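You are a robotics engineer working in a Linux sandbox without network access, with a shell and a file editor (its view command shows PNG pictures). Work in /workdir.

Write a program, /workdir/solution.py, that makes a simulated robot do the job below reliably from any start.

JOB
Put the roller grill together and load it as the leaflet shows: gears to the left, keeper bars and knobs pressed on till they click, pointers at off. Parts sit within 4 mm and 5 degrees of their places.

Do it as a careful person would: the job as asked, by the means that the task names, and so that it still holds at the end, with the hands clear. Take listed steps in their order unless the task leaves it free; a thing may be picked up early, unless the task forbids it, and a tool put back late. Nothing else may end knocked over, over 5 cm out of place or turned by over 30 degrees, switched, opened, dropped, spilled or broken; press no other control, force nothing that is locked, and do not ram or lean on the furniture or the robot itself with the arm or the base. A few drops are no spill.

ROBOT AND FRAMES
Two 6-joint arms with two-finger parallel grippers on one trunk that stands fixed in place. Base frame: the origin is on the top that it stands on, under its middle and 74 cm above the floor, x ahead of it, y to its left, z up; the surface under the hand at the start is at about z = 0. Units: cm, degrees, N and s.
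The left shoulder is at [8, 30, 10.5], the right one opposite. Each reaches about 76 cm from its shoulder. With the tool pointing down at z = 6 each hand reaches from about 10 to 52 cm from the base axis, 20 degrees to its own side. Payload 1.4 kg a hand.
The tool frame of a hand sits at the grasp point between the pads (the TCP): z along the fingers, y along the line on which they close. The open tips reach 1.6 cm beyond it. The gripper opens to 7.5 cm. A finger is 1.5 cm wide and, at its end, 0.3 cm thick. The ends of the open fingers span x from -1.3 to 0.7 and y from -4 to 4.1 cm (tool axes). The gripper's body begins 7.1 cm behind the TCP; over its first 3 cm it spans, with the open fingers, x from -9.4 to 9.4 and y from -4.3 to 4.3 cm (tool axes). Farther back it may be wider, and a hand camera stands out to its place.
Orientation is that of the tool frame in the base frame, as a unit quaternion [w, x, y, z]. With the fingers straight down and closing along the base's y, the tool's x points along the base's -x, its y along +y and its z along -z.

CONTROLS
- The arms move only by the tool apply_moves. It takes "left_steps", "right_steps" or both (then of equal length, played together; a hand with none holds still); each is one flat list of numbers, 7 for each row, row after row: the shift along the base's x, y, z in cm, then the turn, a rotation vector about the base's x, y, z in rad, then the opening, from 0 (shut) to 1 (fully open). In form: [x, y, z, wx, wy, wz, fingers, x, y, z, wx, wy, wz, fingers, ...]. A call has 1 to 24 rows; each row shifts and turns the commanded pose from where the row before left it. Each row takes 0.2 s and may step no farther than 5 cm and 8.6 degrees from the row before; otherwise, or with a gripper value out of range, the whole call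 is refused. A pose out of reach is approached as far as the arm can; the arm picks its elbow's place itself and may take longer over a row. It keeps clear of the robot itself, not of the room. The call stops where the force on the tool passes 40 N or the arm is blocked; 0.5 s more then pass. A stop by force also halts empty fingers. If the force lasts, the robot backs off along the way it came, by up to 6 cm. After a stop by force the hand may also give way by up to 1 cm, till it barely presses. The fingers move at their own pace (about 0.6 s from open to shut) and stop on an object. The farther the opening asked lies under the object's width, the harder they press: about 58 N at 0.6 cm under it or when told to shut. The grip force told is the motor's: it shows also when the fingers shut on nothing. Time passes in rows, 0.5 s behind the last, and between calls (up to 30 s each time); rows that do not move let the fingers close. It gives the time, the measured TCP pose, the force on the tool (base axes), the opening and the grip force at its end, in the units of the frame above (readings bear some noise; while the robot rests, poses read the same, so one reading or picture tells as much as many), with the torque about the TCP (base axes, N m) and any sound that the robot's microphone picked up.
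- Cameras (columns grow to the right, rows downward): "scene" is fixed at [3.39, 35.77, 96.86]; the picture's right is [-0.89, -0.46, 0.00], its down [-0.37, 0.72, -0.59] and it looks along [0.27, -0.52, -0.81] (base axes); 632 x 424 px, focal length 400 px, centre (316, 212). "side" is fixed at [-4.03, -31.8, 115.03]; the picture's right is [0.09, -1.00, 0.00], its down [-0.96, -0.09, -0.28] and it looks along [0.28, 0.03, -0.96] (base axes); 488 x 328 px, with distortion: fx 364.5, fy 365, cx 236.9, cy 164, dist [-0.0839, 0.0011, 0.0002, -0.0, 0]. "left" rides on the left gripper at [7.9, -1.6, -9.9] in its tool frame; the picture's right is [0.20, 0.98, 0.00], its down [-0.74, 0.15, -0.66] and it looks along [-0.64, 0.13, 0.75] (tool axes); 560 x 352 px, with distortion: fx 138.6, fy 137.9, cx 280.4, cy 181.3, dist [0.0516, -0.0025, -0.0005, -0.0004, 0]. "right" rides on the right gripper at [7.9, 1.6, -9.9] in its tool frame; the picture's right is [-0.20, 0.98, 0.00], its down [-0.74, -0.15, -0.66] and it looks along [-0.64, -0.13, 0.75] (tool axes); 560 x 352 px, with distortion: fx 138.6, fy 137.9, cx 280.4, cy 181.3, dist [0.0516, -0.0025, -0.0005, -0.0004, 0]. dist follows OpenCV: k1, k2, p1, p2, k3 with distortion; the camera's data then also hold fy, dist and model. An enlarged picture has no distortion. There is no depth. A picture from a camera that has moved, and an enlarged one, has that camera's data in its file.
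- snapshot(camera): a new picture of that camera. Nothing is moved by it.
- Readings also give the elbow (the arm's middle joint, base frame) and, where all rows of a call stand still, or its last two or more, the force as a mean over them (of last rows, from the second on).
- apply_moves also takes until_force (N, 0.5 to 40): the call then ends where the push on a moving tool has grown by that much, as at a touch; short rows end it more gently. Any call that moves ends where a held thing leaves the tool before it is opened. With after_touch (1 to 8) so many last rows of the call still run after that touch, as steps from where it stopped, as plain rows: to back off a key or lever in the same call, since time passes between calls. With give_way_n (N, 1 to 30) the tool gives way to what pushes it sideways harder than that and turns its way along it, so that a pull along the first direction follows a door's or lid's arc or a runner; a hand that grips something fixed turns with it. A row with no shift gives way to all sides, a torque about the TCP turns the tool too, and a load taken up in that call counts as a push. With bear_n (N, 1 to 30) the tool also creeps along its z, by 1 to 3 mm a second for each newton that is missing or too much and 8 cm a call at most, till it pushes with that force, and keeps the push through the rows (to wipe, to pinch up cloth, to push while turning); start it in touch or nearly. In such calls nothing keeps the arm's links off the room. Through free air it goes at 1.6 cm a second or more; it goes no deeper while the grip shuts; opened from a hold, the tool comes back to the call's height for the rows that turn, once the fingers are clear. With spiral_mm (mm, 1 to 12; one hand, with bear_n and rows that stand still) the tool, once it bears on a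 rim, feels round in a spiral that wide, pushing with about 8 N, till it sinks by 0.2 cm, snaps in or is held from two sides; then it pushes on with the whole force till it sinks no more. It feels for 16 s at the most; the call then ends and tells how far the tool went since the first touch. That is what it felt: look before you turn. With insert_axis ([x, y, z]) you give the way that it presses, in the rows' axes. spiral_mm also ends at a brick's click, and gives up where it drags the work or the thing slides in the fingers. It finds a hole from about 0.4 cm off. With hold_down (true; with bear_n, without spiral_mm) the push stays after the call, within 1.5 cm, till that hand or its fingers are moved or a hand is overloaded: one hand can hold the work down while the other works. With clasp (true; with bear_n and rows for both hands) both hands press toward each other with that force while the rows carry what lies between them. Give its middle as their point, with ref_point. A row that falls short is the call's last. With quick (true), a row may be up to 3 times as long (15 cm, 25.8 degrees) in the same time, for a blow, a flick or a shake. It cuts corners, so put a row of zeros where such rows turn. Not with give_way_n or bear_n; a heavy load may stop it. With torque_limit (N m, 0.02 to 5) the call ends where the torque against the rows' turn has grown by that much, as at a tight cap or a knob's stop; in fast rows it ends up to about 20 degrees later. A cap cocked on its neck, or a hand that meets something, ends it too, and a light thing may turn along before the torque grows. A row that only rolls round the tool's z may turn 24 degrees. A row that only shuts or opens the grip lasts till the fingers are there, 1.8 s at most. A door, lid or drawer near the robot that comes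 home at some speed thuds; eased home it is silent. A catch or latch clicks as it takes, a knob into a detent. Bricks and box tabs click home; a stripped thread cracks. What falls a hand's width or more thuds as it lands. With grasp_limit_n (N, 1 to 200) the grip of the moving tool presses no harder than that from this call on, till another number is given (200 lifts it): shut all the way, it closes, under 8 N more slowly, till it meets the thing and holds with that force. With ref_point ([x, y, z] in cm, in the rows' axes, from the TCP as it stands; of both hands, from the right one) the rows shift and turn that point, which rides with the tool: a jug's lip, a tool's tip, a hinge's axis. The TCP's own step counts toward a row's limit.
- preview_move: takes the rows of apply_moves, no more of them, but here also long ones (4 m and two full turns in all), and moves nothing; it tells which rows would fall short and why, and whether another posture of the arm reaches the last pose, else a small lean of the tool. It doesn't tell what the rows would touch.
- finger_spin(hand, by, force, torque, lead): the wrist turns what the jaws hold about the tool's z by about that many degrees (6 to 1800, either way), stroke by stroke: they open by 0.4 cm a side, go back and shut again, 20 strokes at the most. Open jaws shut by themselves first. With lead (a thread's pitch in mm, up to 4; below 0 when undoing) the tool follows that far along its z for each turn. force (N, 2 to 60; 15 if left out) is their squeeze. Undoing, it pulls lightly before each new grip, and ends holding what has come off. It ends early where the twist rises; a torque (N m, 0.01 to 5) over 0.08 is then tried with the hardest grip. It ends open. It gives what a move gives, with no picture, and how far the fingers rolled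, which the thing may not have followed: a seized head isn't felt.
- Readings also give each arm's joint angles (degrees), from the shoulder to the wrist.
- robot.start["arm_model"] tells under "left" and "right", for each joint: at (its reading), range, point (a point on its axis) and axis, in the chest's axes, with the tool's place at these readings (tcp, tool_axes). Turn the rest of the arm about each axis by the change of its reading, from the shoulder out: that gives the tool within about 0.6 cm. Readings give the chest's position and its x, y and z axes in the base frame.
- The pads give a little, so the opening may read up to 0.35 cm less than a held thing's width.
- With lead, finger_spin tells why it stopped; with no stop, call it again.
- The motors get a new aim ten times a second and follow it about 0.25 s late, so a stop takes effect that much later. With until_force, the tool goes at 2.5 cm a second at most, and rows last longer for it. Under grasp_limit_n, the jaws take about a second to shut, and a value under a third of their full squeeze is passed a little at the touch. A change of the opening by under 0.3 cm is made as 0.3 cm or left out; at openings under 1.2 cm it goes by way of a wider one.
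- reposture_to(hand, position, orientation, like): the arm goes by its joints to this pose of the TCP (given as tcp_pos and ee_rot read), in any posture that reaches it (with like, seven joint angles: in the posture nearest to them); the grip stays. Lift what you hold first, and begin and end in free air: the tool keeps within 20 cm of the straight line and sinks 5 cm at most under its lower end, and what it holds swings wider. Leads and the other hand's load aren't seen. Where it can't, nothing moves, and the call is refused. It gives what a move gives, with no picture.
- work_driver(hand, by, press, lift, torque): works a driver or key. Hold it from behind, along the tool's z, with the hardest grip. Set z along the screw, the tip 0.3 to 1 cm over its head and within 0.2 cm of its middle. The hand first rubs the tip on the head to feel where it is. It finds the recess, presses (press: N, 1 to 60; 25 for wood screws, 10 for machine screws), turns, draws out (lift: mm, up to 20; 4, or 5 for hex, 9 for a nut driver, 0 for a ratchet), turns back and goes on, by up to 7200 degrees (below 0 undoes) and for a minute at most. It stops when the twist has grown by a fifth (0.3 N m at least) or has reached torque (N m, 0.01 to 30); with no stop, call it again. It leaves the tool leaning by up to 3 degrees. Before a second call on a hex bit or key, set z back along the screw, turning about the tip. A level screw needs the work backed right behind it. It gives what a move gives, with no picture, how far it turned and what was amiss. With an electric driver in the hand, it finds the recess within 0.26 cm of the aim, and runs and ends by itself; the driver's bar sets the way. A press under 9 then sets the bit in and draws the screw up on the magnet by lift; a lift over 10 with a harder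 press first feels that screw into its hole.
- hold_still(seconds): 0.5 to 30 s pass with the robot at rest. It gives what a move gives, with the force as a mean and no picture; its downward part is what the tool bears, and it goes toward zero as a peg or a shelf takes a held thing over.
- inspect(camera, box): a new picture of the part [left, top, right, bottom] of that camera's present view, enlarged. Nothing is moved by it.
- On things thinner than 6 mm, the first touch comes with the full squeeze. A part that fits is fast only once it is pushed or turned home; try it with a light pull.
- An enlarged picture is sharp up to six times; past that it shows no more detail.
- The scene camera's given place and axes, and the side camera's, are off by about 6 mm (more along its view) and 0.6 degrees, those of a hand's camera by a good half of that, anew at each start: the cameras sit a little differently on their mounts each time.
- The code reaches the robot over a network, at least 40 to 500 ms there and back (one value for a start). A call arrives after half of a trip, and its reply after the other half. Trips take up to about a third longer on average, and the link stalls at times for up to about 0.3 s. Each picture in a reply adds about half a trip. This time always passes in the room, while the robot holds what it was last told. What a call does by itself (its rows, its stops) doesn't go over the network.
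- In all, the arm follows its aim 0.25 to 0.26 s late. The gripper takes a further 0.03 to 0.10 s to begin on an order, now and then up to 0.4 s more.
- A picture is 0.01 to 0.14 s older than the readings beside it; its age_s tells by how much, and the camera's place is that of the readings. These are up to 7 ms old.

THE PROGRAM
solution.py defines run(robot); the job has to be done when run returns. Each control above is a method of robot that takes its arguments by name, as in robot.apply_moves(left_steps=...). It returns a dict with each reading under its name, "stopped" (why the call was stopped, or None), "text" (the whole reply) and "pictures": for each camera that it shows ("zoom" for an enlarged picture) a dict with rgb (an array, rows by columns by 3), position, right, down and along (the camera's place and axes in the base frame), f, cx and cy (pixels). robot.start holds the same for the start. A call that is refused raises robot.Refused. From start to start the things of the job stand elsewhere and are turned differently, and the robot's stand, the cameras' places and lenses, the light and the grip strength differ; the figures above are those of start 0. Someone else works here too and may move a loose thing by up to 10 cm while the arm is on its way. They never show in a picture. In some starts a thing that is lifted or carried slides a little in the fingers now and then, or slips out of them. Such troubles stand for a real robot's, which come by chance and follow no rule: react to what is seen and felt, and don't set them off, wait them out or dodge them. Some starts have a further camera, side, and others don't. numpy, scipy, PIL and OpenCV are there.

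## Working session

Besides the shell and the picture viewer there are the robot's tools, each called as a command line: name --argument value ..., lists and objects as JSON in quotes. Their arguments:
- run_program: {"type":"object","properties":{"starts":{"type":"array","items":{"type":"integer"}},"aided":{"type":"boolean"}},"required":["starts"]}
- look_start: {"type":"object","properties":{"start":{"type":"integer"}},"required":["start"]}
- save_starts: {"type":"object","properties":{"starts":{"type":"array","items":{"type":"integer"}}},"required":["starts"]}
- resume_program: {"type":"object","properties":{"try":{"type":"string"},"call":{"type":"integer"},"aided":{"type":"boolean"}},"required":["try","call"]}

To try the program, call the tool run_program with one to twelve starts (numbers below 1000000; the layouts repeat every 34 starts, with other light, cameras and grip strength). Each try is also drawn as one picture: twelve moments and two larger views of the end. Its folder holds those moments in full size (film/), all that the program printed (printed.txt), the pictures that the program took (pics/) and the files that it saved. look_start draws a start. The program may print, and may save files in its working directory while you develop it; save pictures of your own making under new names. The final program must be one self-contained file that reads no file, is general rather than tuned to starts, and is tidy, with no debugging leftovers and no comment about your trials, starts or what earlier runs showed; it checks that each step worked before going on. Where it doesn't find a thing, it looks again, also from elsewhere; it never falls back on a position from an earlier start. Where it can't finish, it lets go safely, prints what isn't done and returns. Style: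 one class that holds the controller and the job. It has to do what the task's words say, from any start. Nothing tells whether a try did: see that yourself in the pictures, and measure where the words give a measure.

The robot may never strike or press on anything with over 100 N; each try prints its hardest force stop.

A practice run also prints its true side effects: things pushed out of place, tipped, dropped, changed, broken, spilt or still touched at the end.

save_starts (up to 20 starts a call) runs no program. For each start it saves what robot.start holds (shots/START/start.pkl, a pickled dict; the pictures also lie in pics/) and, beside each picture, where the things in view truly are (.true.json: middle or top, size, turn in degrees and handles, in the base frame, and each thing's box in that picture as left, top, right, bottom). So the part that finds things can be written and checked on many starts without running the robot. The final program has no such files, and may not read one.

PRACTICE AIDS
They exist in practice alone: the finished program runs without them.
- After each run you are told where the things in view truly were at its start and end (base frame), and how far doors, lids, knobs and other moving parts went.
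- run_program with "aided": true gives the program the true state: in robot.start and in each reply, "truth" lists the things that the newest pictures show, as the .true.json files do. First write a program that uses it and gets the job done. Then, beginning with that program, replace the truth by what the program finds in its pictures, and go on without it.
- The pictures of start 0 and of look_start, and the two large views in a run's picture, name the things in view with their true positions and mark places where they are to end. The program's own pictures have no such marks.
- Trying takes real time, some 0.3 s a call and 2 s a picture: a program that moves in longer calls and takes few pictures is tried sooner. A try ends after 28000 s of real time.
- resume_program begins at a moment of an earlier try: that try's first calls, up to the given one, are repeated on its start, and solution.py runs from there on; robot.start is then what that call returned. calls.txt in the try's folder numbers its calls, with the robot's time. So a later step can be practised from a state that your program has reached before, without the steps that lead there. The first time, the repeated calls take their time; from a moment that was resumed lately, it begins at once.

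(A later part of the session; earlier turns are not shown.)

```bash
cd /workdir; ls; cat resid.py; ls runs | tail -15; wc solution.py
```

```text
__pycache__
a.txt
b.txt
cal1.pkl
cal9.pkl
cand_102.pkl
cand_104.pkl
cand_106.pkl
cand_109.pkl
cand_110.pkl
cand_112.pkl
cand_114.pkl
cand_116.pkl
cand_119.pkl
cand_123.pkl
cand_128.pkl
cand_131.pkl
d1.py
d2.py
d3.py
d4.py
d5.py
d6.py
d7.out
d7.py
d8.py
d9.py
dev.py
drift.pkl
e1.py
e2.py
e3.py
e4.py
ed.py
explib.py
gp.pkl
ih_any.npy
ih_tone.npy
inhand.pkl
kin.py
kn_(1.59, 0.14).npy
kn_box.npy
kn_old.npy
knobs.pkl
leaf.pkl
leafims.pkl
lg.py
lg.sh
ll.sh
load.py
m.png
m2.png
mk.sh
mkexp.sh
mkfinal.sh
mock.py
mock_a.txt
mock_b.txt
mock_new.txt
mock_old.txt
montage.py
ms.py
old
p1.py
p10.py
p11.py
p12.py
p13.py
p14.py
p15.py
p16.py
p17.py
p18.py
p19.py
p2.py
p20.py
p21.py
p22.py
p23.py
p24.py
p25.py
p26.py
p27.py
p28.py
p29.py
p3.py
p30.py
p31.py
p4.py
p5.py
p7.py
p8.py
p9.py
pfit.py
pics
plot.py
replay.py
resid.py
runs
shots
solution.py
sq.py
src
start0
sv.py
sv2.py
t1.py
t10.py
t11.py
t12.py
t13.py
t14.py
t15.py
t16.py
t17.py
t18.py
t19.py
t2.py
t20.py
t21.py
t22.py
t23.py
t24.py
t25.py
t26.py
t27.py
t28.py
t29.py
t3.py
t30.py
t31.py
t32.py
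t33.py
t34.py
t35.py
t36.py
t37.py
t38.py
t39.py
t4.py
t40.py
t41.py
t42.py
t43.py
t44.py
t45.py
t46.py
t47.py
t48.py
t49.py
t5.py
t50.py
t51.py
t52.py
t53.py
t54.py
t6.py
t60.py
t61.py
t62.py
t63.py
t64.py
t65.py
t66.py
t67.py
t68.py
t69.py
t7.py
t70.py
t71.py
t72.py
t72a.txt
t72b.txt
t73.py
t8.py
t80.py
t81.py
t82.py
t83.py
t84.py
t85.py
t86.py
t87.py
t88.py
t89.py
t9.py
t90.py
t91.py
t92.py
top.py
truth.py
ver_102.pkl
ver_104.pkl
ver_106.pkl
ver_109.pkl
ver_110.pkl
ver_112.pkl
ver_114.pkl
ver_116.pkl
ver_119.pkl
ver_123.pkl
ver_128.pkl
ver_131.pkl
vis0.py
x0.py
x1.py
x10.py
x11.py
x12.py
x13.py
x14.py
x15.py
x2.py
x3.py
x4.py
x5.py
x6.py
x7.py
x8.py
x9.py
xr.py
xt.py
import numpy as np,sys
np.set_printoptions(precision=2,suppress=True,linewidth=200)
# start: grill x y yaw | pan | 5 rollers | 4 bratwursts | 2 keepers | 2 knobs (any order within keepers/knobs)
P=[];B=[];R=[]
for line in sys.stdin:
    k,*s=line.split()
    v=np.array(s,float); g=v[0]+1j*v[1]; p=v[3::2]+1j*v[4::2]; l=(p-g)*np.exp(-1j*np.radians(v[2]))
    ref=np.array([0,-6.5,14.1,-11+5.4j,-11-4.2j]); got=np.r_[0,l[10:]]; want=ref[abs(got[:,None]-ref).argmin(1)]
    r=np.exp(-1j*np.angle(((got-got.mean())*np.conj(want-want.mean())).sum())); l=(l-got.mean())*r+want.mean()
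    ro=l[1:6]; ro=ro[np.argsort(-ro.imag)]-3.8-3.6j*np.arange(2,-3,-1)
    b=l[6:10]; b=b[np.argsort(-b.imag)]-3.8-1j*np.array([5.4,1.8,-1.8,-5.4]); P.append(l[0]-3.8+0.88j); B+=list(b); R+=list(ro)
    print(k,'pan',np.array([P[-1].real,P[-1].imag]),'roller max',abs(ro).max().round(2),'brat max',abs(b).max().round(2))
for n,a in(('pan',P),('roller',R),('brat',B)): a=np.array(a); print(n,np.round(a.mean(),2),a.real.std().round(2),a.imag.std().round(2),'max',abs(a).max().round(2))
056_start462
056_start463
056_start464
057_start465
057_start466
057_start467
057_start468
057_start469
057_start470
057_start471
057_start472
057_start473
057_start474
057_start475
057_start476
 1758 12151 98929 solution.py
```

```bash
cd /workdir; python resid.py <<'EOF'
465 31.8 -9.3 -84 31.4 -13.3 39.4 -12.3 35.8 -12.7 28.6 -13.3 32.2 -13.3 25.1 -14.1 30.4 -13.1 34.0 -12.9 37.6 -12.4 26.9 -13.7 31.1 -2.9 26.4 1.1 33.3 -23.3 36.0 2.2
466 36.7 -9.0 -94 35.8 -12.5 29.3 -12.2 43.7 -13.1 40.0 -13.0 36.5 -12.8 32.8 -12.6 34.7 -12.7 41.9 -13.2 31.0 -12.6 38.3 -13.1 37.1 -2.5 42.8 1.6 35.8 -23.1 33.3 2.2
467 32.2 -19.6 -86 31.4 -23.3 39.7 -23.0 36.1 -23.0 32.4 -23.4 28.8 -23.5 25.2 -23.9 37.9 -23.1 34.2 -23.2 30.6 -23.5 27.0 -23.7 31.8 -13.1 27.3 -8.9 33.1 -33.6 36.9 -8.3
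468 40.2 -8.5 -88 39.5 -12.3 47.5 -12.0 43.9 -12.1 40.3 -12.3 36.7 -12.3 33.1 -12.7 34.9 -12.5 42.1 -12.3 45.7 -12.2 38.5 -12.3 40.0 -2.0 45.2 2.7 40.6 -22.5 35.6 2.4
469 38.6 -5.0 -84 38.2 -8.9 31.8 -9.3 46.2 -8.1 42.6 -8.2 35.4 -9.3 39.0 -8.7 33.6 -9.0 37.2 -8.6 40.8 -8.3 44.4 -8.4 37.9 1.5 42.9 6.5 40.0 -19.0 33.3 5.5
470 39.5 6.8 -89 38.8 3.0 32.3 2.8 35.9 2.9 39.5 2.9 46.8 3.2 43.2 2.9 37.7 2.8 34.1 2.8 41.4 3.0 45.0 3.0 39.7 -7.3 35.0 17.7 39.3 13.3 44.6 17.9
471 29.6 -7.9 177 25.8 -6.7 26.4 -0.5 26.1 -4.1 25.3 -14.9 25.9 -7.7 25.7 -11.2 25.9 -5.8 26.1 -2.3 25.5 -9.4 25.3 -13.1 36.1 -8.3 40.2 -13.9 15.5 -7.1 40.8 -4.4
472 33.3 -16.1 -90 32.6 -19.7 36.9 -19.9 40.5 -20.0 33.3 -19.8 29.7 -19.7 26.1 -19.8 27.9 -19.9 38.7 -20.0 31.5 -19.8 35.1 -20.0 33.3 -9.6 38.7 -5.1 33.3 -30.2 29.1 -5.0
473 33.7 21.3 -87 33.1 17.3 37.5 17.6 41.1 18.0 33.9 17.5 26.7 17.2 30.3 17.4 39.3 17.8 35.7 17.6 32.1 17.4 28.5 17.1 33.3 27.8 28.8 32.0 34.5 7.2 38.4 32.6
474 38.3 -19.8 -84 37.9 -23.7 45.9 -22.9 42.3 -23.2 38.7 -23.4 35.0 -23.9 31.5 -24.2 44.1 -23.1 33.3 -24.3 40.5 -23.4 36.8 -23.7 37.6 -13.3 42.6 -8.3 39.7 -33.8 33.0 -9.3
475 34.4 -7.7 -89 33.7 -11.5 34.4 -11.6 41.7 -11.2 30.9 -11.4 38.1 -11.5 27.2 -11.7 32.6 -11.5 29.0 -11.6 36.3 -11.5 39.9 -11.4 34.3 -1.2 30.0 3.3 34.7 -21.8 39.6 3.4
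476 33.8 -18.8 -89 32.9 -22.5 41.1 -22.3 37.4 -22.4 33.9 -22.5 30.2 -22.7 26.6 -22.6 35.6 -22.7 32.0 -22.7 39.2 -22.6 28.4 -22.8 33.6 -12.3 39.0 -7.7 34.0 -32.9 29.4 -7.9
EOF
ls runs/057_start472; head -20 runs/057_start472/calls.txt; for d in runs/057_start*; do echo $d $(wc -l < $d/calls.txt) $(tail -1 $d/calls.txt | cut -c1-80) "printed: $(wc -c < $d/printed.txt)"; done
```

```text
465 pan [0.11 0.06] roller max 0.22 brat max 0.2
466 pan [-0.27  0.2 ] roller max 0.19 brat max 0.18
467 pan [-0.15 -0.16] roller max 0.16 brat max 0.09
468 pan [0.01 0.09] roller max 0.21 brat max 0.11
469 pan [0.05 0.1 ] roller max 0.21 brat max 0.35
470 pan [-0.02  0.16] roller max 0.19 brat max 0.16
471 pan [ 0.04 -0.11] roller max 0.19 brat max 0.2
472 pan [-0.18  0.19] roller max 0.18 brat max 0.12
473 pan [0.15 0.07] roller max 0.13 brat max 0.07
474 pan [0.05 0.1 ] roller max 0.17 brat max 0.19
475 pan [0.   0.09] roller max 0.15 brat max 0.09
476 pan [-0.12 -0.05] roller max 0.19 brat max 0.13
pan (-0.03+0.06j) 0.12 0.11 max 0.33
roller (-0.03+0j) 0.11 0.04 max 0.22
brat (0.02+0j) 0.12 0.04 max 0.35
calls.txt
film
film.png
pics
printed.txt
solution.py
1 0.9 s reposture_to
2 2.0 s reposture_to
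3 2.4 s preview_move
4 7.1 s apply_moves
5 7.6 s preview_move
6 12.0 s apply_moves
7 12.4 s preview_move
8 17.7 s apply_moves
9 18.1 s inspect
10 18.6 s inspect
11 20.6 s preview_move
12 23.5 s apply_moves
13 23.8 s inspect
14 24.4 s inspect
15 26.3 s preview_move
16 29.1 s apply_moves
17 29.5 s inspect
18 30.2 s preview_move
19 32.1 s apply_moves
20 32.4 s inspect
runs/057_start465 716 716 983.7 s apply_moves printed: 0
runs/057_start466 710 710 1016.2 s apply_moves printed: 0
runs/057_start467 796 796 1186.3 s apply_moves printed: 0
runs/057_start468 730 730 1300.5 s apply_moves printed: 0
runs/057_start469 777 777 1274.5 s apply_moves printed: 0
runs/057_start470 732 732 1181.6 s apply_moves printed: 0
runs/057_start471 745 745 1077.0 s apply_moves printed: 0
runs/057_start472 909 909 1562.5 s apply_moves printed: 0
runs/057_start473 807 807 1126.5 s apply_moves printed: 0
runs/057_start474 825 825 1212.4 s apply_moves printed: 0
runs/057_start475 808 808 1276.9 s apply_moves printed: 0
runs/057_start476 775 775 1258.2 s apply_moves printed: 0
```

View /workdir/runs/057_start472/film.png

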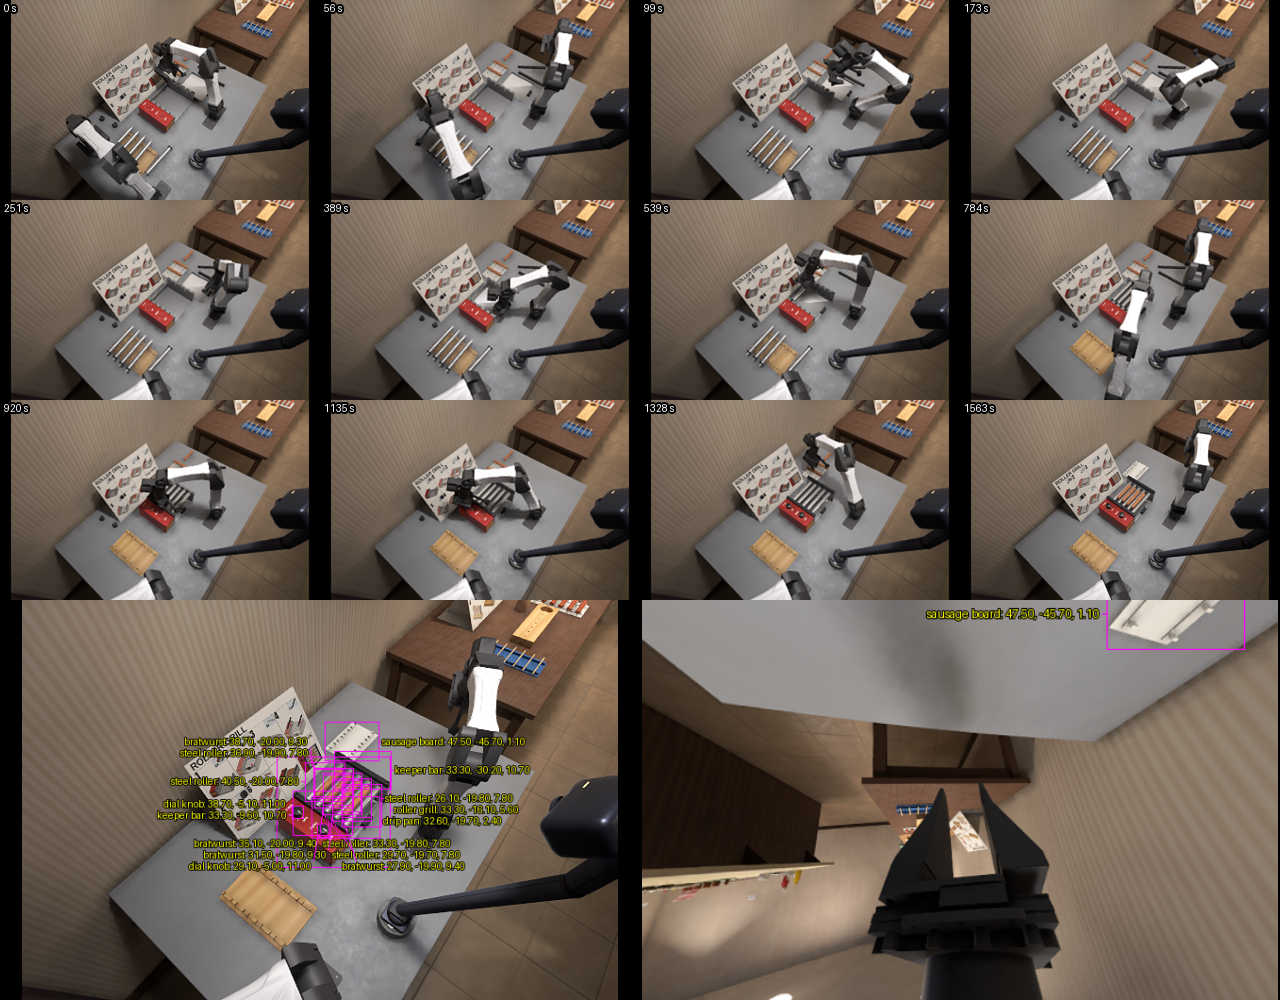

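```bash
cd /workdir; cat runs/057_start*/calls.txt | awk '{$1="";$2="";$3=""; print}' | sort | uniq -c | sort -rn | head -20; cmp solution.py runs/057_start472/solution.py && echo same; grep -n "^class \|^def \|^import\|^from" solution.py | head -120; grep -n "open(\|pickle\|truth\|np.load\|imread\|imwrite\|print(" solution.py
```

```text
   5995    apply_moves
   2142    inspect
   1159    preview_move
     34    reposture_to
same
6:import contextlib
7:import functools
8:import itertools
9:import re
10:from types import SimpleNamespace as Record
12:import cv2
13:import numpy as np
14:from scipy import ndimage
15:from scipy.linalg import block_diag
16:from scipy.spatial import ConvexHull
17:from scipy.spatial.transform import Rotation
27:def length(vectors):
31:def unit(vectors):
35:def turn(vectors):
43:def frame(positions, matrices):
49:def pose(positions=(0, 0, 0), vectors=(0, 0, 0)):
53:def spins(axis, angles):
57:def inverse(poses):
61:def carry(poses, points):
66:def twist(poses):
71:def untwist(numbers):
75:def heading(poses):
79:def box(xs, ys, zs):
83:def lathe(profile, axis=2, at=(0, 0, 0), sides=24):
90:def rounded(xs, ys, zs, radius):
97:def make_shape(solids, spacing=0.3):
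121:def hidden(shape, eye, points, grow=-0.03):
139:def joined(shape, riders):
149:def toneless(shape):
154:def block(xs, ys, zs, radius=0.0):
159:def around(blocks):
165:def block_shape(item):
170:def distance(points, blocks):
180:def beads(points, radius=0.0):
193:def grill_solids():
214:def pan_solids():
220:def roller_solids():
225:def keeper_solids(roll=0.0):
230:def knob_solids():
236:def shows_pointer(knob, eye):
242:def knob_grasps(pitches, cost, sink):
248:def bratwurst_solids():
253:def finger_solids(width):
261:def gripper_solids(width):
267:def along(axis, half, count):
271:def make_grasps(centre, yaws, pitches, offsets, sink):
285:def pan_wall_grasps():
291:def make_kind(name, solids, spacing, blocks, grasps=(), makeshifts=(), **more):
376:def make_thing(kind, place, score=1.0):
381:def bounds(kind, place, margin):
386:def gap_between(thing, other):
391:def overlap(first, second):
398:def offset(kind, place, goal):
404:def flattened(place):
408:def levelled(kind, place):
416:def alike(kind):
426:def camera_pose(picture):
431:def make_view(picture, eye):
438:def project(view, points):
443:def sample(image, pixels):
448:def spread(shift, tilt, rise=None, swing=None):
453:def spread_from(source, doubt):
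460:def in_sight(view, points, screens):
471:def outline(shape, eye, most):
489:def seen_outline(view, shape, place, screens, most):
496:def find_edges(view, line, place, blur):
519:def fit(view, shape, guess, doubt, screens=(), start=None):
547:def best_of(fits):
551:def edge_maps(view, middle, span, scale):
573:def propose(view, kind, middle, reach):
599:def seen_at(view, place, height):
605:def spot_grill(view):
634:def make_arm(start, name):
655:def links(arm, angles):
663:def tool_at(arm, angles):
667:def angles_for(arm, tools):
684:def room(arm, angles):
690:def strain(arm, angles):
696:def hand_beads(arm, width):
707:def link_beads(arm, moves):
713:def arm_blocks(arm):
721:def backed_off(tools, rise, upright=False):
726:def leaned_back(arm, angles, rise):
731:def rows_through(arm, aims):
737:def eased(rows):
751:def require(condition, trouble):
756:class GrillBuilder:
1757:def run(robot):
1750:            print(f"Stopped: {self.trouble}. Not in place: {', '.join(left)}.")
```

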